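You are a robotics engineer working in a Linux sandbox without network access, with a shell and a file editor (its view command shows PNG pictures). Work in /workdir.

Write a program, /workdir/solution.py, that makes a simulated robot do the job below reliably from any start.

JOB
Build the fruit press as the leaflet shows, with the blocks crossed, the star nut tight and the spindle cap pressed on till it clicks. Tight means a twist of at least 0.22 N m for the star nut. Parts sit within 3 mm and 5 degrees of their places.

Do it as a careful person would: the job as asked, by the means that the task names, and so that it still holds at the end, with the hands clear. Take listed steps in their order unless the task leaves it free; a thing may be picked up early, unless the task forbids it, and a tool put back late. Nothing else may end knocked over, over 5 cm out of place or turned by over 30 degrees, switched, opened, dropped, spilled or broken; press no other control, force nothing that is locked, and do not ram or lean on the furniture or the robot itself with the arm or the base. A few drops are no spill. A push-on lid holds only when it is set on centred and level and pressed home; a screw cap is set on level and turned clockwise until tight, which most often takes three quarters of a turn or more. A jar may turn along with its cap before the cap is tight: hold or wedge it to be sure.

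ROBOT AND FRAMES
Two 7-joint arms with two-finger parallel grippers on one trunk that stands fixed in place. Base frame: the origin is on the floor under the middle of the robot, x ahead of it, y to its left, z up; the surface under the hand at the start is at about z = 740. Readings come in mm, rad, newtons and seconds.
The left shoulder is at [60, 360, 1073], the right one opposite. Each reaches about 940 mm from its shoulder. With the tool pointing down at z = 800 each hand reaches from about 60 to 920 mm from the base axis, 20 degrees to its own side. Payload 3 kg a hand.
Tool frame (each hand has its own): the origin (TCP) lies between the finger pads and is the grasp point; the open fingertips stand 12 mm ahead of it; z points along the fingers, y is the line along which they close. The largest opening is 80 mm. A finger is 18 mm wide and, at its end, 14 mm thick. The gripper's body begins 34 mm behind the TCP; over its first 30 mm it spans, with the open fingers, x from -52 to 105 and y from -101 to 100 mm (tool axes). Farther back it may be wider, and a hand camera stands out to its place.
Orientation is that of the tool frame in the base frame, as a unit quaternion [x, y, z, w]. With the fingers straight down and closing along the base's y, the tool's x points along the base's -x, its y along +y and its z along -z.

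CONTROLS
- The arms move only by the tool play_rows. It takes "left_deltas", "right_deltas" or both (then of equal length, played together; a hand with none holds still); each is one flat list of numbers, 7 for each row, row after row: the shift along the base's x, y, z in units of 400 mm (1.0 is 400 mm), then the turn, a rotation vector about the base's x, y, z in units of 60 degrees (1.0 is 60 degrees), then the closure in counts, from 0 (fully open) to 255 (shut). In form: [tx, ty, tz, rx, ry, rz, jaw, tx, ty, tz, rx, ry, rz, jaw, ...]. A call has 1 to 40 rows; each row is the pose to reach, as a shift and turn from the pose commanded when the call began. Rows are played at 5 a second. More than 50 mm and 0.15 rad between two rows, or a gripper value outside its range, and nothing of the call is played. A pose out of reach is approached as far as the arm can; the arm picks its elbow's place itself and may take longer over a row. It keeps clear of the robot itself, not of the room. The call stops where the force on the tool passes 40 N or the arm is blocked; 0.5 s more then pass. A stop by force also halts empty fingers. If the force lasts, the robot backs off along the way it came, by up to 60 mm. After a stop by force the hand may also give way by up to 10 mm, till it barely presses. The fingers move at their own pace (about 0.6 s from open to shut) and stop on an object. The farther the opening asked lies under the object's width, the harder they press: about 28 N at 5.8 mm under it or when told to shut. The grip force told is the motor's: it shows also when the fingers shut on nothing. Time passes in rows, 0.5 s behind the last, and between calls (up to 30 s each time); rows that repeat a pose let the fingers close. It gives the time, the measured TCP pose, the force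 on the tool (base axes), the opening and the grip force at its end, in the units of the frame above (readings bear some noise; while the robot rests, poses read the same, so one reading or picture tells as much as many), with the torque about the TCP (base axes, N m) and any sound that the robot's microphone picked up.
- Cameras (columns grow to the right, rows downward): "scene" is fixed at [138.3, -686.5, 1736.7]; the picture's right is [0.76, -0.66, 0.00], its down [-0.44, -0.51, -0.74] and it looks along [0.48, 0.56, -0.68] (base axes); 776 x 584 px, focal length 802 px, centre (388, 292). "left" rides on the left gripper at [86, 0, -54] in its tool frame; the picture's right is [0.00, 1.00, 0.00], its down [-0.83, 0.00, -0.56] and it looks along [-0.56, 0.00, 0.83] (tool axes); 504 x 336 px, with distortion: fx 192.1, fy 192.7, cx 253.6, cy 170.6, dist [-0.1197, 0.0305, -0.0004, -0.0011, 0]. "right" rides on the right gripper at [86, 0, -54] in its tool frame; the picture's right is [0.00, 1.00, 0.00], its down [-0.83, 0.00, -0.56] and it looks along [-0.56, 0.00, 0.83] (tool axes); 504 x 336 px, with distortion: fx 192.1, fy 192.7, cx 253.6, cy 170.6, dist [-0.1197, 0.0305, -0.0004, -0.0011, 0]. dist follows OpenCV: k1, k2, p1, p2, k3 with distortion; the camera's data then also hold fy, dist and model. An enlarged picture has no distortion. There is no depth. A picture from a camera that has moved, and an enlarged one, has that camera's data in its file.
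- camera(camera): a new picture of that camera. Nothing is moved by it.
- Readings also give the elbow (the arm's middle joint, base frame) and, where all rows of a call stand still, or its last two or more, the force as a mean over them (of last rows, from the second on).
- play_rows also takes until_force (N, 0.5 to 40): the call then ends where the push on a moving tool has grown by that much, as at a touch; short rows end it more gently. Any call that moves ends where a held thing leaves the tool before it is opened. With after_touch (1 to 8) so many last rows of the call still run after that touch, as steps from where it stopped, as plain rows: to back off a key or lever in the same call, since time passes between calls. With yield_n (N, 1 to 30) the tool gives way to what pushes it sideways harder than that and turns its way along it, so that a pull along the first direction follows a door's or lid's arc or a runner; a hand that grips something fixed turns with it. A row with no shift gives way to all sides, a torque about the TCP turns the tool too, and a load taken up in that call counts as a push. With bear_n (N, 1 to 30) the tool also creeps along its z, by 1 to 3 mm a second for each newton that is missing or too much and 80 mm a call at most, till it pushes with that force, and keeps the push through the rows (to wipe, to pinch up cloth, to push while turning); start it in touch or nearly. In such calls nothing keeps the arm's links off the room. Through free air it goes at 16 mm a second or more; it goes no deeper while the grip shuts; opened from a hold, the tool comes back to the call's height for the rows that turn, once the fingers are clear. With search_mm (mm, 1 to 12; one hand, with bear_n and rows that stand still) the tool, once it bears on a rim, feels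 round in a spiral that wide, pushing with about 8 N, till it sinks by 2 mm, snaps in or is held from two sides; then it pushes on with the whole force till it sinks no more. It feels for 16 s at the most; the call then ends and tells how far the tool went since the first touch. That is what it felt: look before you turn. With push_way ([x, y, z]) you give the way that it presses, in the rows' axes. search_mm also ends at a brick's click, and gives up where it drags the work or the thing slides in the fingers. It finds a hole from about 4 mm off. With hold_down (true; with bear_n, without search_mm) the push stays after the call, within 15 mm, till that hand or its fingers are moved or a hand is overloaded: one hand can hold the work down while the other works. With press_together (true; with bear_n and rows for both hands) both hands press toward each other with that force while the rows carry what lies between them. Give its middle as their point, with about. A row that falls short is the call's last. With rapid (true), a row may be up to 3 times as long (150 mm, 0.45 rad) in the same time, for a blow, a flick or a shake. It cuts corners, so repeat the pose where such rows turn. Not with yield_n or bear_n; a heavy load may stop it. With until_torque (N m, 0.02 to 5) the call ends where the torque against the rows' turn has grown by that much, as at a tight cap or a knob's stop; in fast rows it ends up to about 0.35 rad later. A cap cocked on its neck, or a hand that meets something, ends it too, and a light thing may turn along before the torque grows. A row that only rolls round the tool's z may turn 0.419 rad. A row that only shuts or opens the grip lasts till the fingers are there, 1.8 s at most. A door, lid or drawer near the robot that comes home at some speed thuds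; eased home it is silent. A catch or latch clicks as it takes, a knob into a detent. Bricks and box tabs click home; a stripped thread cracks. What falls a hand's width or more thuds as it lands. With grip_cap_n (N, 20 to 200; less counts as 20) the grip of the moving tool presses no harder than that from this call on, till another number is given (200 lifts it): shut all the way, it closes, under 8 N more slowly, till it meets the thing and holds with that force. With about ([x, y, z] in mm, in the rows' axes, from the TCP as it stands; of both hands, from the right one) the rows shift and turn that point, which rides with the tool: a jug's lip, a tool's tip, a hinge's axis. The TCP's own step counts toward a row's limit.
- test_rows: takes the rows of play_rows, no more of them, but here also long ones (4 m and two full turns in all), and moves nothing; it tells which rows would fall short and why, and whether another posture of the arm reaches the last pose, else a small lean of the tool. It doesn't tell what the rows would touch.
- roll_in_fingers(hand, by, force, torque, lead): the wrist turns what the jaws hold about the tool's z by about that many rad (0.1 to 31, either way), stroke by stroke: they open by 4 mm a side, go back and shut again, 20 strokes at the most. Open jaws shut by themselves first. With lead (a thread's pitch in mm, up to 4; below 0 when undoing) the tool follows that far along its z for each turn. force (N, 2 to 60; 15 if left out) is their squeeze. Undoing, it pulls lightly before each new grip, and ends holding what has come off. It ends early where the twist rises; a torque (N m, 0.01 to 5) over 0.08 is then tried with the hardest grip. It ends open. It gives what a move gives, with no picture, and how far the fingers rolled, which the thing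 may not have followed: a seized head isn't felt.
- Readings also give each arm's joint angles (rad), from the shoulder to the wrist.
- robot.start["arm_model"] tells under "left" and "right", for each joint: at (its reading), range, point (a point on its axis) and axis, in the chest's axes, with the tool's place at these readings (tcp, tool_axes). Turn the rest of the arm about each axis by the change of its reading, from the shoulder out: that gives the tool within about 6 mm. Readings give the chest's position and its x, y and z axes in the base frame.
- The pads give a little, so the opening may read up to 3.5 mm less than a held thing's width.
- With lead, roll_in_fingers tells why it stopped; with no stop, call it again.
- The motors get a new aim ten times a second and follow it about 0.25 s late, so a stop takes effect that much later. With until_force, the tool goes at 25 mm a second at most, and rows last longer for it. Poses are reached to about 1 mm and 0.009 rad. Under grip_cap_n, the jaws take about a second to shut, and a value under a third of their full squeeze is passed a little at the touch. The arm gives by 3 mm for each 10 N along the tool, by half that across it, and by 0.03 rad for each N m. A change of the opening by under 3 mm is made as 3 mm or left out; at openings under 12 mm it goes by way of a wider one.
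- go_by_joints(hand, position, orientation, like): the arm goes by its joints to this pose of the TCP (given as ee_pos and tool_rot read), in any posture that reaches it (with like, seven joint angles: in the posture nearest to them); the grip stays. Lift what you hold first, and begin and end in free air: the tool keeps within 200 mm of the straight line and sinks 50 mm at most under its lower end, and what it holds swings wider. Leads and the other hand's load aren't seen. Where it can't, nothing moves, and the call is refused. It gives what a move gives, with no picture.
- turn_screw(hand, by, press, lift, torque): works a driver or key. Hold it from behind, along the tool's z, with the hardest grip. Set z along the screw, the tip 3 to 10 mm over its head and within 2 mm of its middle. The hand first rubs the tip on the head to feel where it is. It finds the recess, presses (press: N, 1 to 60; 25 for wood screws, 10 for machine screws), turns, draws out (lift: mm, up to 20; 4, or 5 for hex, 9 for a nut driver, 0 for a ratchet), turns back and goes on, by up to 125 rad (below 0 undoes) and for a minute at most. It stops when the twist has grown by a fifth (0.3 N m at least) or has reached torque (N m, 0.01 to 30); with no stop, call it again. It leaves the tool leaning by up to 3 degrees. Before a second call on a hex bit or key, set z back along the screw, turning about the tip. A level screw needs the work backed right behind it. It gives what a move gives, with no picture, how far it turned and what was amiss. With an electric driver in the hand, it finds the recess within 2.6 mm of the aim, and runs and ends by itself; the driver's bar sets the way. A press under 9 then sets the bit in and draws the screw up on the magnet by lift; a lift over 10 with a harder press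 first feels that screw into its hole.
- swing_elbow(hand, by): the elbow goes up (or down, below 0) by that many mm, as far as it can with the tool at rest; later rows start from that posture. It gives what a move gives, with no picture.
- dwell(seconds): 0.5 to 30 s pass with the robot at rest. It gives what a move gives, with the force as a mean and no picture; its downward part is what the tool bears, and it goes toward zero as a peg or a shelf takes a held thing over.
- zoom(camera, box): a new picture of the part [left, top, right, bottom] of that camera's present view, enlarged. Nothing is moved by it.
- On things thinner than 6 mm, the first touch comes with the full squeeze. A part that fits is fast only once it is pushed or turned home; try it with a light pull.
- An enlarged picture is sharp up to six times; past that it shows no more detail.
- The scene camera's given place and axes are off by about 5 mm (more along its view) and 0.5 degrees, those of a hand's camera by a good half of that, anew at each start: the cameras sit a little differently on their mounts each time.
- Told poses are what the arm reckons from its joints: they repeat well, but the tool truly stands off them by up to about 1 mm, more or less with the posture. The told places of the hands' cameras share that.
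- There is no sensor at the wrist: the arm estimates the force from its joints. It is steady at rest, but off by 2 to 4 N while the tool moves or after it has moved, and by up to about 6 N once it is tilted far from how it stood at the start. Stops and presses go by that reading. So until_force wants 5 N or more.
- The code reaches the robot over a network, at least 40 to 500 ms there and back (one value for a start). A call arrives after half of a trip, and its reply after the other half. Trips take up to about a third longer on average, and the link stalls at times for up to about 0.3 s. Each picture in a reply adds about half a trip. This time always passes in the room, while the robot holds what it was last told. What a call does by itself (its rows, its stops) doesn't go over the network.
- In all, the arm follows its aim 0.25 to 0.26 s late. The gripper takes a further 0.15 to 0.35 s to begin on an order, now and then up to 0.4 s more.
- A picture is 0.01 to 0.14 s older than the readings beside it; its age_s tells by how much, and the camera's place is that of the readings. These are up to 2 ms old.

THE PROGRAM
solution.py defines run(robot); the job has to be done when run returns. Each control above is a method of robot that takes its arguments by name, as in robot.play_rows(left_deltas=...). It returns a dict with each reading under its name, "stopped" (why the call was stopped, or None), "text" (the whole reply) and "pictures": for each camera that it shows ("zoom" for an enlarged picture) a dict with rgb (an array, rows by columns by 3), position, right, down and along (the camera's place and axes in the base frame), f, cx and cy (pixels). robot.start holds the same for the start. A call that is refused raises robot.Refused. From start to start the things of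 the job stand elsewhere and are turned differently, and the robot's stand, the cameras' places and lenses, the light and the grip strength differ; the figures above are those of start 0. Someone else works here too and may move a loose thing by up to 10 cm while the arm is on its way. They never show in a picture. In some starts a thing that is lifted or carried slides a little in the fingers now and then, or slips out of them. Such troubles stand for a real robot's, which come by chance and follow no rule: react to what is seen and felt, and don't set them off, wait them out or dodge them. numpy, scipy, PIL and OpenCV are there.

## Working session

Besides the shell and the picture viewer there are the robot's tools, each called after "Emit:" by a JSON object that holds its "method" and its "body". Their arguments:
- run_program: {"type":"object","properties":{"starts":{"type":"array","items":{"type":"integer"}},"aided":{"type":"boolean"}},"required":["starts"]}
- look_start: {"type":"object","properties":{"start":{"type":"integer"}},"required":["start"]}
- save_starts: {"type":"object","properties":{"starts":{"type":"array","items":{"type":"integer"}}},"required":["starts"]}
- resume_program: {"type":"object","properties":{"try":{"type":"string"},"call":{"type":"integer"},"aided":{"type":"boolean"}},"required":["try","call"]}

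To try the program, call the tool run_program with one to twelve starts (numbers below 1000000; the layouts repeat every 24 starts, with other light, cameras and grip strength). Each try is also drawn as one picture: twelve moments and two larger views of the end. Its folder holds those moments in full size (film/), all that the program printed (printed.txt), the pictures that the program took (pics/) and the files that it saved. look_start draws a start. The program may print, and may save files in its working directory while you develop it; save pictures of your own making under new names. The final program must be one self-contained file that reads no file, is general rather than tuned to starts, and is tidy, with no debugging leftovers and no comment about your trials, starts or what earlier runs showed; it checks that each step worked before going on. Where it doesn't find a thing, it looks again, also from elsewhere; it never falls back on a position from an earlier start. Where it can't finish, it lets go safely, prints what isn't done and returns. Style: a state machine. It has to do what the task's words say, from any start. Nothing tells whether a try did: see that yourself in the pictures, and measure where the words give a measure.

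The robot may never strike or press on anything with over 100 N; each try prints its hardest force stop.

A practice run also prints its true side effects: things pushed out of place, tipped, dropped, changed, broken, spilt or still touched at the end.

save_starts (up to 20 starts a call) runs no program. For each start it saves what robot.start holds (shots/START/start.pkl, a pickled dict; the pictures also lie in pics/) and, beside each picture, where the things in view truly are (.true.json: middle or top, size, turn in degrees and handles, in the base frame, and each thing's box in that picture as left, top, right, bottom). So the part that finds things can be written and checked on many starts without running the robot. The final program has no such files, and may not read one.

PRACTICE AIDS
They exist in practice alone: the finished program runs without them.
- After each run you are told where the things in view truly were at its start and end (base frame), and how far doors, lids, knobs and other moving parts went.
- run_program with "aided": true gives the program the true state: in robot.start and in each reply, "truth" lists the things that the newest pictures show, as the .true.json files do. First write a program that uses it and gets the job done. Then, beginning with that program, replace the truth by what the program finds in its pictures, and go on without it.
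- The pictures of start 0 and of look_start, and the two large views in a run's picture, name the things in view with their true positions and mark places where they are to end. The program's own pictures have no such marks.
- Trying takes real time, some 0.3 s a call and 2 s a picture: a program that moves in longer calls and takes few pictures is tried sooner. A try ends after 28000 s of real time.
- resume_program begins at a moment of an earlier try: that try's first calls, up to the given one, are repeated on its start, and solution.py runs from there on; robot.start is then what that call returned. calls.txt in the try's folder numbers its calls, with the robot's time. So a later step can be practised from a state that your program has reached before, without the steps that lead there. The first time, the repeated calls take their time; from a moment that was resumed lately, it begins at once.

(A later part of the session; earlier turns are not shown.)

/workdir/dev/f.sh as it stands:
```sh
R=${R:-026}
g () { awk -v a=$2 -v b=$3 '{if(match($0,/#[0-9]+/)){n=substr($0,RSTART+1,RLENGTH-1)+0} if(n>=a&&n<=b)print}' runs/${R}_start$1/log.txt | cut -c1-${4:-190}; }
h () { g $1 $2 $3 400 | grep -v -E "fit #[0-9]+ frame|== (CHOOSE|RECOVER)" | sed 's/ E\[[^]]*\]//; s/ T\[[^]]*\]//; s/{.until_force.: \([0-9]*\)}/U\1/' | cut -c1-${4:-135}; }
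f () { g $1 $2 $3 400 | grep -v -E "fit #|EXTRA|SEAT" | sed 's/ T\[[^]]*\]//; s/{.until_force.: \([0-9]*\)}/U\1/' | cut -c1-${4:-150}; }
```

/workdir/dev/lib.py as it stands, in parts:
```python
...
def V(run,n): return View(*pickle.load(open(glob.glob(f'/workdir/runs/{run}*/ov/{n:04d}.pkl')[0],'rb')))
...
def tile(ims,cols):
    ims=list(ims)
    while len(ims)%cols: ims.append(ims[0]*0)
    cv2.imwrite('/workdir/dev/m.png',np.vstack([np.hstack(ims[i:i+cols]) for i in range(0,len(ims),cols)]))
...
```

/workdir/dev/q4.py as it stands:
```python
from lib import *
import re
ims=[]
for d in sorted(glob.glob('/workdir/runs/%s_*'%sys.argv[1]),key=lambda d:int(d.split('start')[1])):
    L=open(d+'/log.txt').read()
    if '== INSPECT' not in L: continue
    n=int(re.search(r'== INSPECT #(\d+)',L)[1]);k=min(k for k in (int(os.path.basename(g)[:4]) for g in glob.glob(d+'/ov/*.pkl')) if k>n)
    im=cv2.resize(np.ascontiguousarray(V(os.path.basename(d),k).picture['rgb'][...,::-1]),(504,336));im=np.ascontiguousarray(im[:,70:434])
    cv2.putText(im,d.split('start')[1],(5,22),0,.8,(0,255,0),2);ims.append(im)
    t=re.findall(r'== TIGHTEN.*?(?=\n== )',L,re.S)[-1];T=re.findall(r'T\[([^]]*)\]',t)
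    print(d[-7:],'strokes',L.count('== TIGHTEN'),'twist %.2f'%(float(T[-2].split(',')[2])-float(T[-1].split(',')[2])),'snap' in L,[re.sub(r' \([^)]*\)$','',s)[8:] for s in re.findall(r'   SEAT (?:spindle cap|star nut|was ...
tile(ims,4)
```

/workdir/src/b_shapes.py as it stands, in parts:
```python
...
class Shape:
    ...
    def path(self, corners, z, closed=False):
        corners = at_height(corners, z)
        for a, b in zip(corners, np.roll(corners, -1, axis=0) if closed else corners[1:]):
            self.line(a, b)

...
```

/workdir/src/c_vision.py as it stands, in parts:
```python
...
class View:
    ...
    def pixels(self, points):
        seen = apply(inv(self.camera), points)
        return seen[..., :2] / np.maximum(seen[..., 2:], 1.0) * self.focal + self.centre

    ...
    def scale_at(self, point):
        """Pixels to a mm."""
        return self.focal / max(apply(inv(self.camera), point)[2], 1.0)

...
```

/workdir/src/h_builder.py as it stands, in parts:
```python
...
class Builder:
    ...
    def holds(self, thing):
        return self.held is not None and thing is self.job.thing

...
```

Emit:
{"method": "run_program", "body": {"starts": [83,84,86,87,88,89,90,91,92,93,94,95]}}

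```text
start 83: the program ran to its end; ended at 1449 s after 735 calls; force stops 0; side effects: none; picture: runs/040_start83/film.png
truly, at the start (base frame, mm): fruit press frame middle [745.0, 46.0, 833.0], turned -95.0 degrees; press stave middle [788.0, 444.0, 790.0], turned 2.0 degrees; press stave middle [790.0, 394.0, 790.0], turned 2.0 degrees; press stave middle [792.0, 344.0, 790.0], turned 2.0 degrees; press stave middle [794.0, 294.0, 790.0], turned 2.0 degrees; press stave middle [795.0, 244.0, 790.0], turned 2.0 degrees; press stave middle [713.0, 442.0, 790.0], turned 2.0 degrees; press stave middle [715.0, 392.0, 790.0], turned 2.0 degrees; press stave middle [717.0, 342.0, 790.0], turned 2.0 degrees; press stave middle [719.0, 292.0, 790.0], turned 2.0 degrees; press stave middle [720.0, 242.0, 790.0], turned 2.0 degrees; drain plate middle [817.0, -149.0, 753.0], turned -89.0 degrees; half plate middle [849.0, -275.0, 767.0], turned -89.0 degrees; press block middle [717.0, -151.0, 753.0], turned -89.0 degrees; half plate middle [769.0, -277.0, 767.0], turned -89.0 degrees; press block middle [652.0, -153.0, 753.0], turned -89.0 degrees
truly, at the end (base frame, mm): fruit press frame middle [610.0, 26.0, 833.0], turned -96.0 degrees; press stave middle [653.0, 67.0, 840.0], turned -42.0 degrees; press stave middle [622.0, 81.0, 840.0], turned -6.0 degrees; press stave middle [561.0, 14.0, 840.0], turned 102.0 degrees; press stave middle [565.0, 48.0, 840.0], turned 65.0 degrees; press stave middle [588.0, 74.0, 840.0], turned 30.0 degrees; press stave middle [671.0, 36.0, 840.0], turned 101.0 degrees; press stave middle [578.0, -16.0, 840.0], turned -42.0 degrees; press stave middle [609.0, -30.0, 840.0], turned -6.0 degrees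; press stave middle [667.0, 3.0, 840.0], turned 66.0 degrees; press stave middle [644.0, -23.0, 840.0], turned 29.0 degrees; drain plate middle [617.0, 25.0, 809.0], turned -115.0 degrees; half plate middle [639.0, 23.0, 827.0], turned -96.0 degrees; press block middle [616.0, 25.0, 859.0], turned -7.0 degrees; half plate middle [592.0, 28.0, 827.0], turned 83.0 degrees; press block middle [615.0, 26.0, 877.0], turned 84.0 degrees
insert: the frame doesn't show where it was
The fruit press is built.
built 18 calls 735 t 1448.7

start 84: the program ran to its end; ended at 1725 s after 885 calls; force stops 0; side effects: none; picture: runs/040_start84/film.png
truly, at the start (base frame, mm): fruit press frame middle [732.0, -43.0, 833.0], turned -106.0 degrees; press stave middle [802.0, 335.0, 790.0], turned -1.0 degrees; press stave middle [801.0, 285.0, 790.0], turned -1.0 degrees; press stave middle [800.0, 235.0, 790.0], turned -1.0 degrees; press stave middle [800.0, 185.0, 790.0], turned -1.0 degrees; press stave middle [799.0, 135.0, 790.0], turned -1.0 degrees; press stave middle [727.0, 336.0, 790.0], turned -1.0 degrees; press stave middle [726.0, 286.0, 790.0], turned -1.0 degrees; press stave middle [725.0, 236.0, 790.0], turned -1.0 degrees; press stave middle [725.0, 186.0, 790.0], turned -1.0 degrees; press stave middle [724.0, 136.0, 790.0], turned -1.0 degrees; drain plate middle [792.0, -255.0, 753.0], turned -85.0 degrees; half plate middle [832.0, -379.0, 767.0], turned -85.0 degrees; press block middle [692.0, -264.0, 753.0], turned -85.0 degrees; half plate middle [753.0, -386.0, 767.0], turned -85.0 degrees; press block middle [627.0, -270.0, 753.0], turned -85.0 degrees
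truly, at the end (base frame, mm): fruit press frame middle [624.0, -52.0, 833.0], turned -106.0 degrees; press stave middle [686.0, -52.0, 840.0], turned -87.0 degrees; press stave middle [574.0, -57.0, 840.0], turned 92.0 degrees; press stave middle [645.0, -1.0, 840.0], turned -15.0 degrees; press stave middle [610.0, -2.0, 840.0], turned 20.0 degrees; press stave middle [584.0, -23.0, 840.0], turned 56.0 degrees; press stave middle [677.0, -85.0, 840.0], turned -124.0 degrees; press stave middle [586.0, -89.0, 840.0], turned -51.0 degrees; press stave middle [615.0, -107.0, 840.0], turned -16.0 degrees; press stave middle [649.0, -107.0, 840.0], turned 20.0 degrees; press stave middle [674.0, -19.0, 840.0], turned -53.0 degrees; drain plate middle [630.0, -55.0, 809.0], turned -113.0 degrees; half plate middle [655.0, -61.0, 827.0], turned -106.0 degrees; press block middle [631.0, -54.0, 877.0], turned -106.0 degrees; half plate middle [607.0, -49.0, 827.0], turned 74.0 degrees; press block middle [630.0, -53.0, 859.0], turned -16.0 degrees
pick: the right arm stopped on its way: stopped in row 5 (right hand): the held thing left the tool; the commanded pose is now the measured one
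pick: the star nut doesn't show where it was
pick: the spindle cap doesn't show where it was
The fruit press is built.
built 18 calls 885 t 1724.6

start 86: the program ran to its end; ended at 1925 s after 832 calls; force stops 0; side effects: none; picture: runs/040_start86/film.png
truly, at the start (base frame, mm): fruit press frame middle [751.0, -47.0, 833.0], turned -112.0 degrees; press stave middle [820.0, 340.0, 790.0], turned 0.0 degrees; press stave middle [820.0, 290.0, 790.0], turned 0.0 degrees; press stave middle [820.0, 240.0, 790.0], turned 0.0 degrees; press stave middle [820.0, 190.0, 790.0], turned 0.0 degrees; press stave middle [820.0, 140.0, 790.0], turned 0.0 degrees; press stave middle [745.0, 340.0, 790.0], turned 0.0 degrees; press stave middle [745.0, 290.0, 790.0], turned 0.0 degrees; press stave middle [745.0, 240.0, 790.0], turned 0.0 degrees; press stave middle [745.0, 190.0, 790.0], turned 0.0 degrees; press stave middle [745.0, 140.0, 790.0], turned 0.0 degrees; drain plate middle [820.0, -264.0, 753.0], turned -92.0 degrees; half plate middle [846.0, -392.0, 767.0], turned -92.0 degrees; press block middle [720.0, -262.0, 753.0], turned -92.0 degrees; half plate middle [766.0, -390.0, 767.0], turned -92.0 degrees; press block middle [655.0, -260.0, 753.0], turned -92.0 degrees
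truly, at the end (base frame, mm): fruit press frame middle [645.0, -65.0, 833.0], turned -111.0 degrees; press stave middle [698.0, -37.0, 840.0], turned -57.0 degrees; press stave middle [604.0, -97.0, 840.0], turned -57.0 degrees; press stave middle [707.0, -70.0, 840.0], turned -94.0 degrees; press stave middle [630.0, -120.0, 840.0], turned -21.0 degrees; press stave middle [664.0, -122.0, 840.0], turned 15.0 degrees; press stave middle [693.0, -103.0, 840.0], turned 51.0 degrees; press stave middle [595.0, -64.0, 840.0], turned 87.0 degrees; press stave middle [671.0, -16.0, 840.0], turned -21.0 degrees; press stave middle [637.0, -13.0, 840.0], turned 15.0 degrees; press stave middle [607.0, -33.0, 840.0], turned 51.0 degrees; drain plate middle [651.0, -68.0, 809.0], turned -119.0 degrees; half plate middle [674.0, -77.0, 827.0], turned -111.0 degrees; press block middle [650.0, -67.0, 859.0], turned 158.0 degrees; half plate middle [629.0, -59.0, 827.0], turned 69.0 degrees; press block middle [651.0, -67.0, 877.0], turned -112.0 degrees
pick: the right arm stopped on its way: stopped in row 5 (right hand): the held thing left the tool; the commanded pose is now the measured one
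pick: the washer doesn't show where it was
examine: the washer is not there
pick: the star nut doesn't show where it was
The fruit press is built.
built 18 calls 832 t 1924.7

start 87: the program ran to its end; ended at 1512 s after 829 calls; force stops 0; side effects: none; picture: runs/040_start87/film.png
truly, at the start (base frame, mm): fruit press frame middle [724.0, 91.0, 833.0], turned -98.0 degrees; press stave middle [820.0, 490.0, 790.0], turned 0.0 degrees; press stave middle [820.0, 440.0, 790.0], turned 0.0 degrees; press stave middle [820.0, 390.0, 790.0], turned 0.0 degrees; press stave middle [820.0, 340.0, 790.0], turned 0.0 degrees; press stave middle [820.0, 290.0, 790.0], turned 0.0 degrees; press stave middle [745.0, 490.0, 790.0], turned 0.0 degrees; press stave middle [745.0, 440.0, 790.0], turned 0.0 degrees; press stave middle [745.0, 390.0, 790.0], turned 0.0 degrees; press stave middle [745.0, 340.0, 790.0], turned 0.0 degrees; press stave middle [745.0, 290.0, 790.0], turned 0.0 degrees; drain plate middle [801.0, -111.0, 753.0], turned -88.0 degrees; half plate middle [836.0, -236.0, 767.0], turned -88.0 degrees; press block middle [701.0, -115.0, 753.0], turned -88.0 degrees; half plate middle [756.0, -240.0, 767.0], turned -88.0 degrees; press block middle [636.0, -117.0, 753.0], turned -88.0 degrees
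truly, at the end (base frame, mm): fruit press frame middle [636.0, 55.0, 833.0], turned -98.0 degrees; press stave middle [697.0, 65.0, 840.0], turned -80.0 degrees; press stave middle [650.0, 110.0, 840.0], turned -7.0 degrees; press stave middle [587.0, 43.0, 840.0], turned 100.0 degrees; press stave middle [616.0, 104.0, 840.0], turned 28.0 degrees; press stave middle [592.0, 78.0, 840.0], turned 64.0 degrees; press stave middle [681.0, 94.0, 840.0], turned -45.0 degrees; press stave middle [603.0, 14.0, 840.0], turned -44.0 degrees; press stave middle [635.0, -1.0, 840.0], turned -9.0 degrees; press stave middle [668.0, 4.0, 840.0], turned 28.0 degrees; press stave middle [693.0, 30.0, 840.0], turned 65.0 degrees; drain plate middle [642.0, 55.0, 809.0], turned -105.0 degrees; half plate middle [665.0, 53.0, 827.0], turned -98.0 degrees; press block middle [643.0, 53.0, 877.0], turned -98.0 degrees; half plate middle [618.0, 58.0, 827.0], turned 83.0 degrees; press block middle [641.0, 55.0, 859.0], turned 172.0 degrees
insert: the left arm stopped on its way: stopped in row 4 (left hand): the held thing left the tool; the commanded pose is now the measured one
The fruit press is built.
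built 18 calls 829 t 1511.5

start 88: the program ran to its end; ended at 1488 s after 811 calls; force stops 0; side effects: none; picture: runs/040_start88/film.png
truly, at the start (base frame, mm): fruit press frame middle [728.0, -49.0, 833.0], turned -83.0 degrees; press stave middle [817.0, 341.0, 790.0], turned 0.0 degrees; press stave middle [817.0, 291.0, 790.0], turned 0.0 degrees; press stave middle [817.0, 241.0, 790.0], turned 0.0 degrees; press stave middle [816.0, 191.0, 790.0], turned 0.0 degrees; press stave middle [816.0, 141.0, 790.0], turned 0.0 degrees; press stave middle [742.0, 341.0, 790.0], turned 0.0 degrees; press stave middle [742.0, 291.0, 790.0], turned 0.0 degrees; press stave middle [742.0, 241.0, 790.0], turned 0.0 degrees; press stave middle [741.0, 191.0, 790.0], turned 0.0 degrees; press stave middle [741.0, 141.0, 790.0], turned 0.0 degrees; drain plate middle [796.0, -255.0, 753.0], turned -86.0 degrees; half plate middle [834.0, -380.0, 767.0], turned -86.0 degrees; press block middle [696.0, -262.0, 753.0], turned -86.0 degrees; half plate middle [754.0, -385.0, 767.0], turned -86.0 degrees; press block middle [631.0, -267.0, 753.0], turned -86.0 degrees
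truly, at the end (base frame, mm): fruit press frame middle [627.0, -85.0, 833.0], turned -82.0 degrees; press stave middle [583.0, -109.0, 840.0], turned -65.0 degrees; press stave middle [689.0, -93.0, 840.0], turned -100.0 degrees; press stave middle [579.0, -74.0, 840.0], turned 80.0 degrees; press stave middle [625.0, -29.0, 840.0], turned 8.0 degrees; press stave middle [641.0, -140.0, 840.0], turned 8.0 degrees; press stave middle [673.0, -124.0, 840.0], turned 45.0 degrees; press stave middle [659.0, -34.0, 840.0], turned -28.0 degrees; press stave middle [606.0, -133.0, 840.0], turned -28.0 degrees; press stave middle [684.0, -60.0, 840.0], turned -64.0 degrees; press stave middle [595.0, -44.0, 840.0], turned 44.0 degrees; drain plate middle [634.0, -84.0, 809.0], turned 141.0 degrees; half plate middle [658.0, -81.0, 827.0], turned -82.0 degrees; press block middle [634.0, -83.0, 877.0], turned 97.0 degrees; half plate middle [609.0, -87.0, 827.0], turned 98.0 degrees; press block middle [633.0, -84.0, 859.0], turned -173.0 degrees
insert: the left arm stopped on its way: stopped in row 4 (left hand): the held thing left the tool; the commanded pose is now the measured one
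The fruit press is built.
built 18 calls 811 t 1488.1

start 89: the program ran to its end; ended at 1636 s after 826 calls; force stops 0; side effects: none; picture: runs/040_start89/film.png
truly, at the start (base frame, mm): fruit press frame middle [751.0, 99.0, 833.0], turned -88.0 degrees; press stave middle [820.0, 490.0, 790.0], turned 0.0 degrees; press stave middle [820.0, 440.0, 790.0], turned 0.0 degrees; press stave middle [820.0, 390.0, 790.0], turned 0.0 degrees; press stave middle [820.0, 340.0, 790.0], turned 0.0 degrees; press stave middle [820.0, 290.0, 790.0], turned 0.0 degrees; press stave middle [745.0, 490.0, 790.0], turned 0.0 degrees; press stave middle [745.0, 440.0, 790.0], turned 0.0 degrees; press stave middle [745.0, 390.0, 790.0], turned 0.0 degrees; press stave middle [745.0, 340.0, 790.0], turned 0.0 degrees; press stave middle [745.0, 290.0, 790.0], turned 0.0 degrees; drain plate middle [799.0, -93.0, 753.0], turned -89.0 degrees; half plate middle [831.0, -219.0, 767.0], turned -89.0 degrees; press block middle [699.0, -95.0, 753.0], turned -89.0 degrees; half plate middle [751.0, -221.0, 767.0], turned -89.0 degrees; press block middle [634.0, -96.0, 753.0], turned -89.0 degrees
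truly, at the end (base frame, mm): fruit press frame middle [623.0, 119.0, 833.0], turned -88.0 degrees; press stave middle [681.0, 138.0, 840.0], turned 110.0 degrees; press stave middle [626.0, 175.0, 840.0], turned 2.0 degrees; press stave middle [630.0, 64.0, 840.0], turned 2.0 degrees; press stave middle [574.0, 135.0, 840.0], turned 74.0 degrees; press stave middle [594.0, 163.0, 840.0], turned 38.0 degrees; press stave middle [659.0, 166.0, 840.0], turned 147.0 degrees; press stave middle [597.0, 73.0, 840.0], turned -34.0 degrees; press stave middle [576.0, 101.0, 840.0], turned 110.0 degrees; press stave middle [682.0, 104.0, 840.0], turned 75.0 degrees; press stave middle [663.0, 75.0, 840.0], turned 38.0 degrees; drain plate middle [629.0, 119.0, 809.0], turned -93.0 degrees; half plate middle [652.0, 120.0, 827.0], turned -87.0 degrees; press block middle [628.0, 120.0, 859.0], turned 2.0 degrees; half plate middle [605.0, 118.0, 827.0], turned 92.0 degrees; press block middle [628.0, 119.0, 877.0], turned 92.0 degrees
calibrate: the frame doesn't show where it was
The fruit press is built.
built 18 calls 826 t 1635.5

start 90: the program ran to its end; ended at 1534 s after 782 calls; force stops 0; side effects: none; picture: runs/040_start90/film.png
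truly, at the start (base frame, mm): fruit press frame middle [754.0, 110.0, 833.0], turned -90.0 degrees; press stave middle [820.0, 490.0, 790.0], turned 0.0 degrees; press stave middle [820.0, 440.0, 790.0], turned 0.0 degrees; press stave middle [820.0, 390.0, 790.0], turned 0.0 degrees; press stave middle [820.0, 340.0, 790.0], turned 0.0 degrees; press stave middle [820.0, 290.0, 790.0], turned 0.0 degrees; press stave middle [745.0, 490.0, 790.0], turned 0.0 degrees; press stave middle [745.0, 440.0, 790.0], turned 0.0 degrees; press stave middle [745.0, 390.0, 790.0], turned 0.0 degrees; press stave middle [745.0, 340.0, 790.0], turned 0.0 degrees; press stave middle [745.0, 290.0, 790.0], turned 0.0 degrees; drain plate middle [818.0, -112.0, 753.0], turned -92.0 degrees; half plate middle [843.0, -240.0, 767.0], turned -92.0 degrees; press block middle [718.0, -108.0, 753.0], turned -92.0 degrees; half plate middle [763.0, -237.0, 767.0], turned -92.0 degrees; press block middle [653.0, -106.0, 753.0], turned -92.0 degrees
truly, at the end (base frame, mm): fruit press frame middle [627.0, 72.0, 833.0], turned -91.0 degrees; press stave middle [666.0, 117.0, 840.0], turned -37.0 degrees; press stave middle [633.0, 127.0, 840.0], turned 0.0 degrees; press stave middle [633.0, 16.0, 840.0], turned -1.0 degrees; press stave middle [686.0, 53.0, 840.0], turned 72.0 degrees; press stave middle [580.0, 89.0, 840.0], turned 71.0 degrees; press stave middle [687.0, 89.0, 840.0], turned 108.0 degrees; press stave middle [600.0, 27.0, 840.0], turned -36.0 degrees; press stave middle [579.0, 55.0, 840.0], turned 108.0 degrees; press stave middle [600.0, 117.0, 840.0], turned 37.0 degrees; press stave middle [665.0, 25.0, 840.0], turned 35.0 degrees; drain plate middle [634.0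, 71.0, 809.0], turned -113.0 degrees; half plate middle [658.0, 72.0, 827.0], turned -91.0 degrees; press block middle [633.0, 72.0, 859.0], turned 179.0 degrees; half plate middle [609.0, 72.0, 827.0], turned 89.0 degrees; press block middle [633.0, 72.0, 877.0], turned 89.0 degrees
insert: the stave doesn't go in
pick: the star nut doesn't show where it was
The fruit press is built.
built 18 calls 782 t 1534.2

start 91: the program ran to its end; ended at 1372 s after 774 calls; force stops 0; side effects: none; picture: runs/040_start91/film.png
truly, at the start (base frame, mm): fruit press frame middle [736.0, 12.0, 833.0], turned -107.0 degrees; press stave middle [820.0, 390.0, 790.0], turned 0.0 degrees; press stave middle [820.0, 340.0, 790.0], turned 0.0 degrees; press stave middle [820.0, 290.0, 790.0], turned 0.0 degrees; press stave middle [820.0, 240.0, 790.0], turned 0.0 degrees; press stave middle [820.0, 190.0, 790.0], turned 0.0 degrees; press stave middle [745.0, 390.0, 790.0], turned 0.0 degrees; press stave middle [745.0, 340.0, 790.0], turned 0.0 degrees; press stave middle [745.0, 290.0, 790.0], turned 0.0 degrees; press stave middle [745.0, 240.0, 790.0], turned 0.0 degrees; press stave middle [745.0, 190.0, 790.0], turned 0.0 degrees; drain plate middle [802.0, -204.0, 753.0], turned -90.0 degrees; half plate middle [832.0, -331.0, 767.0], turned -90.0 degrees; press block middle [702.0, -205.0, 753.0], turned -90.0 degrees; half plate middle [752.0, -331.0, 767.0], turned -90.0 degrees; press block middle [637.0, -205.0, 753.0], turned -90.0 degrees
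truly, at the end (base frame, mm): fruit press frame middle [635.0, -19.0, 833.0], turned -107.0 degrees; press stave middle [597.0, -54.0, 840.0], turned -54.0 degrees; press stave middle [697.0, -20.0, 840.0], turned -90.0 degrees; press stave middle [625.0, -74.0, 840.0], turned -18.0 degrees; press stave middle [623.0, 33.0, 840.0], turned 19.0 degrees; press stave middle [660.0, -73.0, 840.0], turned 19.0 degrees; press stave middle [686.0, 13.0, 840.0], turned -54.0 degrees; press stave middle [658.0, 33.0, 840.0], turned -18.0 degrees; press stave middle [585.0, -21.0, 840.0], turned 90.0 degrees; press stave middle [687.0, -52.0, 840.0], turned 55.0 degrees; press stave middle [595.0, 12.0, 840.0], turned 54.0 degrees; drain plate middle [641.0, -20.0, 809.0], turned -116.0 degrees; half plate middle [666.0, -28.0, 827.0], turned -108.0 degrees; press block middle [641.0, -20.0, 877.0], turned 73.0 degrees; half plate middle [618.0, -12.0, 827.0], turned 73.0 degrees; press block middle [641.0, -21.0, 859.0], turned -17.0 degrees
pick: the star nut doesn't show where it was
The fruit press is built.
built 18 calls 774 t 1371.5

start 92: the program ran to its end; ended at 2611 s after 1439 calls; force stops 0; side effects: none; picture: runs/040_start92/film.png
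truly, at the start (base frame, mm): fruit press frame middle [742.0, 54.0, 833.0], turned -92.0 degrees; press stave middle [820.0, 440.0, 790.0], turned 0.0 degrees; press stave middle [820.0, 390.0, 790.0], turned 0.0 degrees; press stave middle [820.0, 340.0, 790.0], turned 0.0 degrees; press stave middle [820.0, 290.0, 790.0], turned 0.0 degrees; press stave middle [820.0, 240.0, 790.0], turned 0.0 degrees; press stave middle [745.0, 440.0, 790.0], turned 0.0 degrees; press stave middle [745.0, 390.0, 790.0], turned 0.0 degrees; press stave middle [745.0, 340.0, 790.0], turned 0.0 degrees; press stave middle [745.0, 290.0, 790.0], turned 0.0 degrees; press stave middle [745.0, 240.0, 790.0], turned 0.0 degrees; drain plate middle [796.0, -140.0, 753.0], turned -86.0 degrees; half plate middle [834.0, -265.0, 767.0], turned -86.0 degrees; press block middle [696.0, -147.0, 753.0], turned -86.0 degrees; half plate middle [754.0, -270.0, 767.0], turned -86.0 degrees; press block middle [632.0, -151.0, 753.0], turned -86.0 degrees
truly, at the end (base frame, mm): fruit press frame middle [635.0, 25.0, 833.0], turned -94.0 degrees; press stave middle [677.0, 68.0, 840.0], turned -41.0 degrees; press stave middle [692.0, 3.0, 840.0], turned 68.0 degrees; press stave middle [586.0, 11.0, 840.0], turned 104.0 degrees; press stave middle [637.0, -31.0, 840.0], turned -4.0 degrees; press stave middle [612.0, 72.0, 840.0], turned 32.0 degrees; press stave middle [695.0, 39.0, 840.0], turned -76.0 degrees; press stave middle [605.0, -18.0, 840.0], turned -40.0 degrees; press stave middle [646.0, 80.0, 840.0], turned -4.0 degrees; press stave middle [589.0, 46.0, 840.0], turned 67.0 degrees; press stave middle [670.0, -23.0, 840.0], turned 32.0 degrees; drain plate middle [641.0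, 24.0, 809.0], turned -104.0 degrees; half plate middle [665.0, 24.0, 827.0], turned -95.0 degrees; press block middle [641.0, 26.0, 877.0], turned 86.0 degrees; half plate middle [617.0, 27.0, 827.0], turned 87.0 degrees; press block middle [641.0, 25.0, 859.0], turned 176.0 degrees
pick: the right arm stopped on its way: stopped in row 5 (right hand): the held thing left the tool; the commanded pose is now the measured one
insert: the stave doesn't go in
insert: the right arm stopped on its way: stopped in row 4 (right hand): the held thing left the tool; the commanded pose is now the measured one
insert: the left arm stopped on its way: stopped in row 4 (left hand): the held thing left the tool; the commanded pose is now the measured one
pick: the spindle cap lies otherwise than it seemed
examine: the spindle cap is not there
examine: the spindle cap is not there
examine: the spindle cap is not there
examine: the spindle cap is not there
examine: the spindle cap is not there
examine: the spindle cap is not there
examine: the spindle cap is not there
examine: the spindle cap is not there
examine: the spindle cap is not there
examine: the spindle cap is not there
examine: the spindle cap is not there
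examine: the spindle cap is not there
examine: the spindle cap is not there
examine: the spindle cap is not there
examine: the spindle cap is not there
examine: the spindle cap is not there
examine: the spindle cap is not there
examine: the spindle cap is not there
examine: the spindle cap is not there
examine: the spindle cap is not there
examine: the spindle cap is not there
Not done: 1 x spindle cap not in place; the cap has not clicked
built 17 calls 1439 t 2611.0

start 93: the program ran to its end; ended at 1447 s after 812 calls; force stops 0; side effects: none; picture: runs/040_start93/film.png
truly, at the start (base frame, mm): fruit press frame middle [753.0, 50.0, 833.0], turned -89.0 degrees; press stave middle [820.0, 440.0, 790.0], turned 0.0 degrees; press stave middle [820.0, 390.0, 790.0], turned 0.0 degrees; press stave middle [820.0, 340.0, 790.0], turned 0.0 degrees; press stave middle [820.0, 290.0, 790.0], turned 0.0 degrees; press stave middle [820.0, 240.0, 790.0], turned 0.0 degrees; press stave middle [745.0, 440.0, 790.0], turned 0.0 degrees; press stave middle [745.0, 390.0, 790.0], turned 0.0 degrees; press stave middle [745.0, 340.0, 790.0], turned 0.0 degrees; press stave middle [745.0, 290.0, 790.0], turned 0.0 degrees; press stave middle [745.0, 240.0, 790.0], turned 0.0 degrees; drain plate middle [804.0, -152.0, 753.0], turned -87.0 degrees; half plate middle [839.0, -277.0, 767.0], turned -87.0 degrees; press block middle [704.0, -156.0, 753.0], turned -87.0 degrees; half plate middle [759.0, -281.0, 767.0], turned -87.0 degrees; press block middle [639.0, -159.0, 753.0], turned -87.0 degrees
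truly, at the end (base frame, mm): fruit press frame middle [626.0, 67.0, 833.0], turned -88.0 degrees; press stave middle [664.0, 114.0, 840.0], turned -34.0 degrees; press stave middle [631.0, 124.0, 840.0], turned 2.0 degrees; press stave middle [579.0, 48.0, 840.0], turned 110.0 degrees; press stave middle [578.0, 82.0, 840.0], turned 74.0 degrees; press stave middle [598.0, 112.0, 840.0], turned 37.0 degrees; press stave middle [684.0, 86.0, 840.0], turned 109.0 degrees; press stave middle [601.0, 21.0, 840.0], turned -34.0 degrees; press stave middle [633.0, 11.0, 840.0], turned 2.0 degrees; press stave middle [685.0, 51.0, 840.0], turned 74.0 degrees; press stave middle [666.0, 22.0, 840.0], turned 38.0 degrees; drain plate middle [632.0, 68.0, 809.0], turned -86.0 degrees; half plate middle [657.0, 68.0, 827.0], turned -88.0 degrees; press block middle [631.0, 68.0, 859.0], turned 2.0 degrees; half plate middle [609.0, 68.0, 827.0], turned 92.0 degrees; press block middle [632.0, 68.0, 877.0], turned -88.0 degrees
The fruit press is built.
built 18 calls 812 t 1446.5

start 94: the program ran to its end; ended at 1362 s after 766 calls; force stops 0; side effects: none; picture: runs/040_start94/film.png
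truly, at the start (base frame, mm): fruit press frame middle [740.0, 78.0, 833.0], turned -80.0 degrees; press stave middle [820.0, 440.0, 790.0], turned 0.0 degrees; press stave middle [820.0, 390.0, 790.0], turned 0.0 degrees; press stave middle [820.0, 340.0, 790.0], turned 0.0 degrees; press stave middle [820.0, 290.0, 790.0], turned 0.0 degrees; press stave middle [820.0, 240.0, 790.0], turned 0.0 degrees; press stave middle [745.0, 440.0, 790.0], turned 0.0 degrees; press stave middle [745.0, 390.0, 790.0], turned 0.0 degrees; press stave middle [745.0, 340.0, 790.0], turned 0.0 degrees; press stave middle [745.0, 290.0, 790.0], turned 0.0 degrees; press stave middle [745.0, 240.0, 790.0], turned 0.0 degrees; drain plate middle [806.0, -122.0, 753.0], turned -89.0 degrees; half plate middle [838.0, -249.0, 767.0], turned -89.0 degrees; press block middle [706.0, -125.0, 753.0], turned -89.0 degrees; half plate middle [758.0, -251.0, 767.0], turned -89.0 degrees; press block middle [641.0, -126.0, 753.0], turned -89.0 degrees
truly, at the end (base frame, mm): fruit press frame middle [637.0, 62.0, 833.0], turned -80.0 degrees; press stave middle [699.0, 55.0, 840.0], turned -98.0 degrees; press stave middle [619.0, 13.0, 840.0], turned -27.0 degrees; press stave middle [593.0, 37.0, 840.0], turned 118.0 degrees; press stave middle [653.0, 8.0, 840.0], turned 9.0 degrees; press stave middle [603.0, 102.0, 840.0], turned 45.0 degrees; press stave middle [693.0, 90.0, 840.0], turned -62.0 degrees; press stave middle [668.0, 114.0, 840.0], turned -26.0 degrees; press stave middle [634.0, 118.0, 840.0], turned 10.0 degrees; press stave middle [588.0, 72.0, 840.0], turned 81.0 degrees; press stave middle [683.0, 25.0, 840.0], turned 46.0 degrees; drain plate middle [644.0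, 63.0, 809.0], turned -109.0 degrees; half plate middle [668.0, 67.0, 827.0], turned -80.0 degrees; press block middle [644.0, 63.0, 877.0], turned -81.0 degrees; half plate middle [619.0, 60.0, 827.0], turned 99.0 degrees; press block middle [643.0, 64.0, 859.0], turned 9.0 degrees
pick: the spindle cap doesn't show where it was
The fruit press is built.
built 18 calls 766 t 1361.7

start 95: the program ran to its end; ended at 1903 s after 893 calls; force stops 0; side effects: none; picture: runs/040_start95/film.png
truly, at the start (base frame, mm): fruit press frame middle [747.0, 18.0, 833.0], turned -101.0 degrees; press stave middle [820.0, 390.0, 790.0], turned 0.0 degrees; press stave middle [820.0, 340.0, 790.0], turned 0.0 degrees; press stave middle [820.0, 290.0, 790.0], turned 0.0 degrees; press stave middle [820.0, 240.0, 790.0], turned 0.0 degrees; press stave middle [820.0, 190.0, 790.0], turned 0.0 degrees; press stave middle [745.0, 390.0, 790.0], turned 0.0 degrees; press stave middle [745.0, 340.0, 790.0], turned 0.0 degrees; press stave middle [745.0, 290.0, 790.0], turned 0.0 degrees; press stave middle [745.0, 240.0, 790.0], turned 0.0 degrees; press stave middle [745.0, 190.0, 790.0], turned 0.0 degrees; drain plate middle [800.0, -213.0, 753.0], turned -90.0 degrees; half plate middle [829.0, -340.0, 767.0], turned -90.0 degrees; press block middle [700.0, -213.0, 753.0], turned -90.0 degrees; half plate middle [749.0, -340.0, 767.0], turned -90.0 degrees; press block middle [635.0, -213.0, 753.0], turned -90.0 degrees
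truly, at the end (base frame, mm): fruit press frame middle [640.0, -43.0, 833.0], turned -101.0 degrees; press stave middle [687.0, -6.0, 840.0], turned -47.0 degrees; press stave middle [591.0, -51.0, 840.0], turned 97.0 degrees; press stave middle [604.0, -82.0, 840.0], turned -48.0 degrees; press stave middle [634.0, -99.0, 840.0], turned -11.0 degrees; press stave middle [597.0, -18.0, 840.0], turned 61.0 degrees; press stave middle [701.0, -37.0, 840.0], turned -83.0 degrees; press stave middle [694.0, -71.0, 840.0], turned -119.0 degrees; press stave middle [656.0, 11.0, 840.0], turned -11.0 degrees; press stave middle [622.0, 6.0, 840.0], turned 25.0 degrees; press stave middle [669.0, -95.0, 840.0], turned 25.0 degrees; drain plate middle [646.0, -45.0, 809.0], turned -122.0 degrees; half plate middle [670.0, -50.0, 827.0], turned -102.0 degrees; press block middle [646.0, -44.0, 877.0], turned 78.0 degrees; half plate middle [623.0, -39.0, 827.0], turned 79.0 degrees; press block middle [647.0, -44.0, 859.0], turned -11.0 degrees
calibrate: the frame doesn't show where it was
insert: the left arm stopped on its way: stopped in row 5 (left hand): the held thing left the tool; the commanded pose is now the measured one
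The fruit press is built.
built 18 calls 893 t 1902.4
```

```bash
cd /workdir/dev; export OMP_NUM_THREADS=1 OPENBLAS_NUM_THREADS=1; cp -r ../src ../bak/src_040; python q4.py 040; cp m.png m040.png; cd ..; grep -E "^(==|!!|   examined|    EXTRA)" runs/040_start92/log.txt | awk '{if(match($0,/#[0-9]+/)){n=substr($0,RSTART+1,RLENGTH-1)+0} if(n>=780&&n<=1060)print}' | cut -c1-170 | grep -v -E "== (CHOOSE|RECOVER|TIGHTEN)"
```

```text
start83 strokes 9 twist 0.40 True ['washer 0.9361702127659575 (-0.0 0.0 147.0|0.0 0.0 -30.0)'] -0.0 0.0 177.6
start84 strokes 10 twist 0.38 True ['washer 1.0 (0.0 -0.0 147.1|-0.0 0.0 -20.0)'] 0.0 -0.0 177.4
start86 strokes 10 twist 0.59 True ['washer 0.8936170212765957 (0.0 -0.0 147.8|-0.0 -0.0 -20.0)'] -0.0 0.0 177.4
start87 strokes 9 twist 0.53 True ['washer 0.9166666666666666 (-0.0 0.0 147.3|-0.0 0.0 -30.0)'] 0.0 -0.0 177.6
start88 strokes 9 twist 0.66 True ['washer 0.9680851063829787 (-0.0 -0.0 147.8|0.0 0.0 -50.0)'] -0.0 -0.0 176.9
start89 strokes 10 twist 0.49 True ['washer 0.8936170212765957 (0.0 -0.0 147.6|-0.0 0.0 -30.0)'] -0.0 0.0 177.5
start90 strokes 9 twist 0.46 True ['washer 0.9468085106382979 (-0.0 -0.0 147.5|-0.0 0.0 -40.0)'] -0.0 0.0 177.7
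start91 strokes 9 twist 0.38 True ['washer 1.0 (0.0 0.0 147.3|-0.0 0.0 -130.0)'] 0.0 0.0 177.3
start93 strokes 9 twist 0.36 True ['washer 0.9361702127659575 (-0.0 -0.0 147.2|-0.0 0.0 -40.0)'] 0.0 0.0 177.5
start94 strokes 10 twist 0.71 True ['washer 0.9361702127659575 (0.0 0.0 147.2|-0.0 0.0 -50.0)'] -0.0 -0.0 177.5
start95 strokes 10 twist 0.58 True ['washer 0.9148936170212766 (0.0 -0.0 147.8|-0.0 -0.0 -30.0)'] 0.0 -0.0 177.2
== PICK #845 t1556 cpu205 spindle cap left grip 3 (900.1 364.3 742.0|-0.0 0.0 -180.0) -> (-0.0 0.0 178.0|0.0 -0.0 -30.0) cost 0.8
!! pick: the spindle cap lies otherwise than it seemed
== PICK #851 t1570 cpu217 spindle cap left grip 7 (899.2 362.1 758.5|-180.0 -0.0 -0.0) -> (660.0 380.0 768.5|137.9 115.7 0.0) cost 4.0
== SET_DOWN #859 t1592 cpu219
== PICK #869 t1607 cpu230 spindle cap left grip 6 (660.5 379.5 768.7|103.2 147.4 0.0) -> (643.6 373.8 763.6|-51.8 -89.7 -43.5) cost 5.5
== SET_DOWN #878 t1632 cpu233
== EXAMINE #888 t1647 cpu238
!! examine: the spindle cap is not there
== SURVEY #899 t1682 cpu252
== EXAMINE #913 t1703 cpu253
!! examine: the spindle cap is not there
== SURVEY #925 t1728 cpu258
== EXAMINE #939 t1749 cpu259
!! examine: the spindle cap is not there
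== SURVEY #951 t1772 cpu264
== EXAMINE #965 t1793 cpu265
!! examine: the spindle cap is not there
== SURVEY #977 t1816 cpu269
== EXAMINE #991 t1838 cpu270
!! examine: the spindle cap is not there
== SURVEY #1003 t1862 cpu275
== EXAMINE #1017 t1883 cpu276
!! examine: the spindle cap is not there
== SURVEY #1029 t1906 cpu280
== EXAMINE #1043 t1927 cpu282
!! examine: the spindle cap is not there
== SURVEY #1055 t1950 cpu286
```

View /workdir/dev/m040.png

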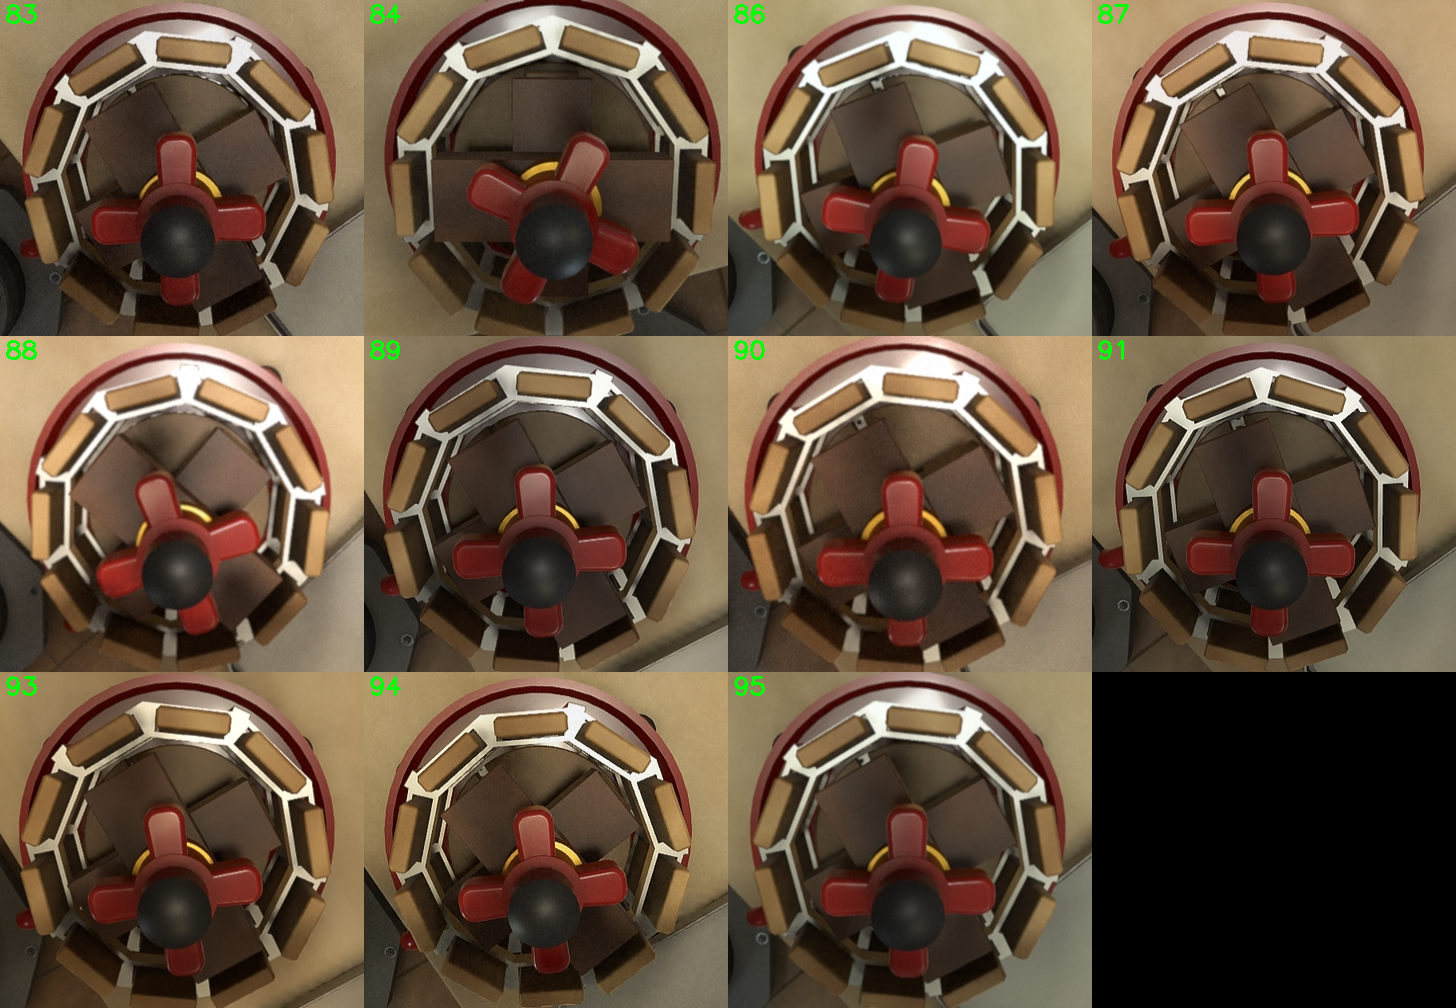

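View /workdir/runs/040_start92/film.png

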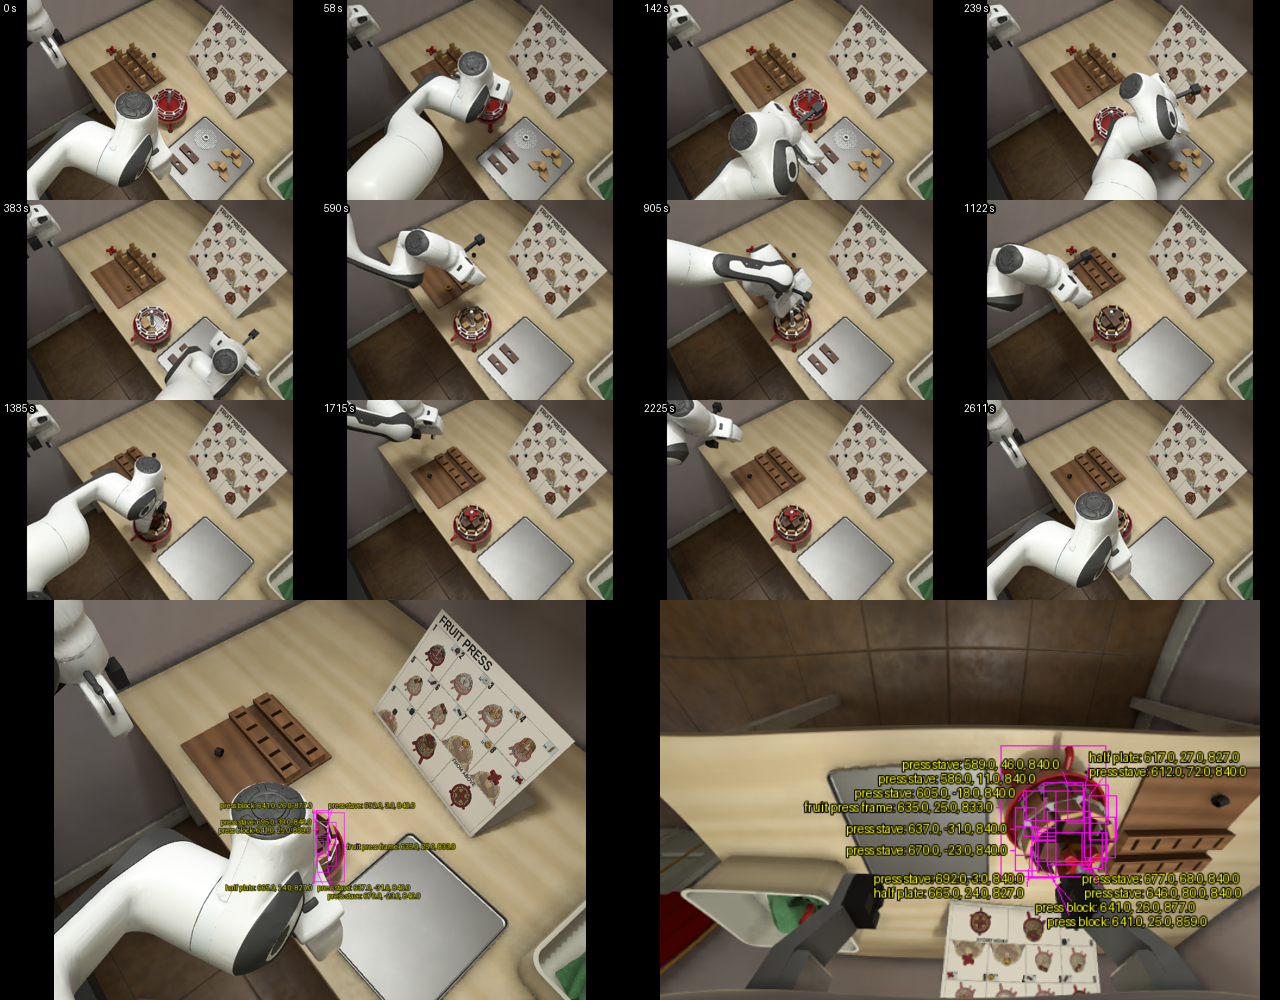

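```bash
cd /workdir; R=040; . dev/f.sh; g 92 876 940 150 | grep -v -E " rows |go_by" ; cd dev; python - <<'E'
from lib import *
ims=[]
for k in sorted(int(os.path.basename(g)[:4]) for g in glob.glob('/workdir/runs/040_start92/ov/*.pkl')):
    if 876<k<926:
        v=V('040_start92',k);im=np.ascontiguousarray(v.picture['rgb'][...,::-1])
        p=v.pixels(np.array([643,374,760.]))
        if not v.holds(p): continue
        s=int(25*v.scale_at(np.array([643,374,760.]))*1.6);x,y=p.astype(int)
        im=cv2.resize(cv2.copyMakeBorder(im,s,s,s,s,0)[y:y+2*s,x:x+2*s],(300,300),interpolation=cv2.INTER_CUBIC)
        im=(255*(im/255.)**0.6).astype(np.uint8)
        cv2.putText(im,str(k),(5,20),0,.6,(0,255,0));ims.append(im)
tile(ims,4)
E
grep -n -A14 "^def cap_shape" ../src/b_shapes.py
```

```text
    fit #876 spindle 0.82/122 (660.0 381.1 768.9|103.2 147.4 -0.0)
== SET_DOWN #878 t1632 cpu233
    fit #882 spindle 0.96/79 (643.4 373.2 825.9|-51.9 -89.7 -43.3) d [-0.1  0.2  1.3] [ 0.1 -0.1 -0. ]
    fit #882 spindle 0.96/79 (643.4 373.2 826.0|-51.9 -89.7 -43.3) d [-0.1  0.2  1.4] [ 0.1 -0.1 -0. ]
    fit #882 spindle 0.62/79 (643.3 373.6 825.6|-50.3 -87.1 -44.3) d [-0.1  0.5  1. ] [0.2 2.9 0. ]
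    fit #882 spindle 0.61/83 (642.9 374.1 830.6|-50.0 -86.4 -44.6) d [-0.6  1.1  6. ] [0.1 3.7 0. ]
    fit #882 spindle 0.96/79 (643.4 373.2 826.0|-51.9 -89.7 -43.3) d [-0.1  0.2  1.4] [ 0.1 -0.1 -0. ]
    fit #888 spindle 0.13/123 (642.9 374.5 764.8|-53.5 -89.0 -44.9)
    fit #888 spindle 0.42/123 (647.4 373.2 762.4|-52.2 -89.6 -43.8)
    fit #888 spindle 0.55/51 (642.0 382.6 751.1|0.0 0.0 -0.0)
    fit #888 spindle 0.57/91 (651.7 387.5 753.7|25.7 -87.3 25.7)
    fit #888 spindle 0.56/122 (640.0 379.9 753.5|-108.6 -32.1 -108.6)
== CHOOSE #888 t1647 cpu238
== EXAMINE #888 t1647 cpu238
    fit #892 spindle 0.13/123 (652.1 387.2 753.7|25.4 -87.4 25.4)
    fit #892 spindle 0.25/122 (644.1 385.1 753.7|19.5 -88.5 19.5)
    fit #892 spindle 0.30/123 (646.1 381.8 753.7|8.4 -89.7 8.4)
    fit #895 spindle 0.34/124 (651.4 387.6 753.7|24.4 -87.6 24.4)
    fit #898 spindle 0.29/86 (652.1 387.2 753.7|27.5 -86.9 27.5)
    fit #898 spindle 0.43/86 (653.3 386.0 753.7|23.6 -87.7 23.6)
    fit #898 spindle 0.48/85 (652.7 386.0 753.7|29.1 -86.5 29.1)
!! examine: the spindle cap is not there
== RECOVER #898 t1666 cpu252
== SURVEY #899 t1682 cpu252
   found [('frame', [642, 27, 740]), ('drain plate', [642, 27, 799]), ('half plate', [642, 27, 803]), ('half plate', [642, 27, 803]), ('block', [642, 
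== CHOOSE #913 t1703 cpu253
== EXAMINE #913 t1703 cpu253
    fit #918 spindle 0.36/92 (641.5 382.4 750.0|-0.0 -0.0 -100.0)
    fit #918 spindle 0.42/92 (642.4 381.5 750.0|-0.0 -0.0 -100.0)
    fit #921 spindle 0.25/91 (641.5 383.0 750.0|-0.0 0.0 -100.0)
    fit #921 spindle 0.47/91 (642.9 384.2 750.0|0.0 0.0 -100.0)
    fit #924 spindle 0.37/92 (641.1 381.9 750.0|0.0 0.0 -100.0)
    fit #924 spindle 0.41/92 (643.4 381.6 750.0|-0.0 0.0 -100.0)
    fit #918 spindle 0.41/274 (644.9 380.6 751.0|8.9 -14.3 -111.2)
    fit #918 spindle 0.45/273 (646.5 381.1 753.7|18.8 -19.0 -104.6)
!! examine: the spindle cap is not there
== RECOVER #924 t1722 cpu258
== SURVEY #925 t1728 cpu258
   found [('frame', [642, 27, 740]), ('drain plate', [642, 27, 799]), ('half plate', [642, 27, 803]), ('half plate', [642, 27, 803]), ('block', [642, 
== CHOOSE #939 t1749 cpu259
== EXAMINE #939 t1749 cpu259
208:def cap_shape():
209-    shape = Shape(gap=1.5)
210-    for z in (0, 14):
211-        shape.arc(11.1, z)
212-    shape.arc(7.5, 0)
213-    shape.barrels.append((11.1, 0, 14))
214-    shape.fill(circle(11.1, 16), 0, 14)
215-    shape.fill(circle(6, 8), 14, 17)
216-    return shape
217-
218-
219-RACK_SLOTS = [shift(row, 50.0 * place) for row in (-37.5, 37.5) for place in range(-2, 3)]
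220-RACK_SPOTS = np.array([(row, y, 20.0) for row in (-37.5, 37.5) for y in (-75, -25, 25, 75)])
221-
222-
```

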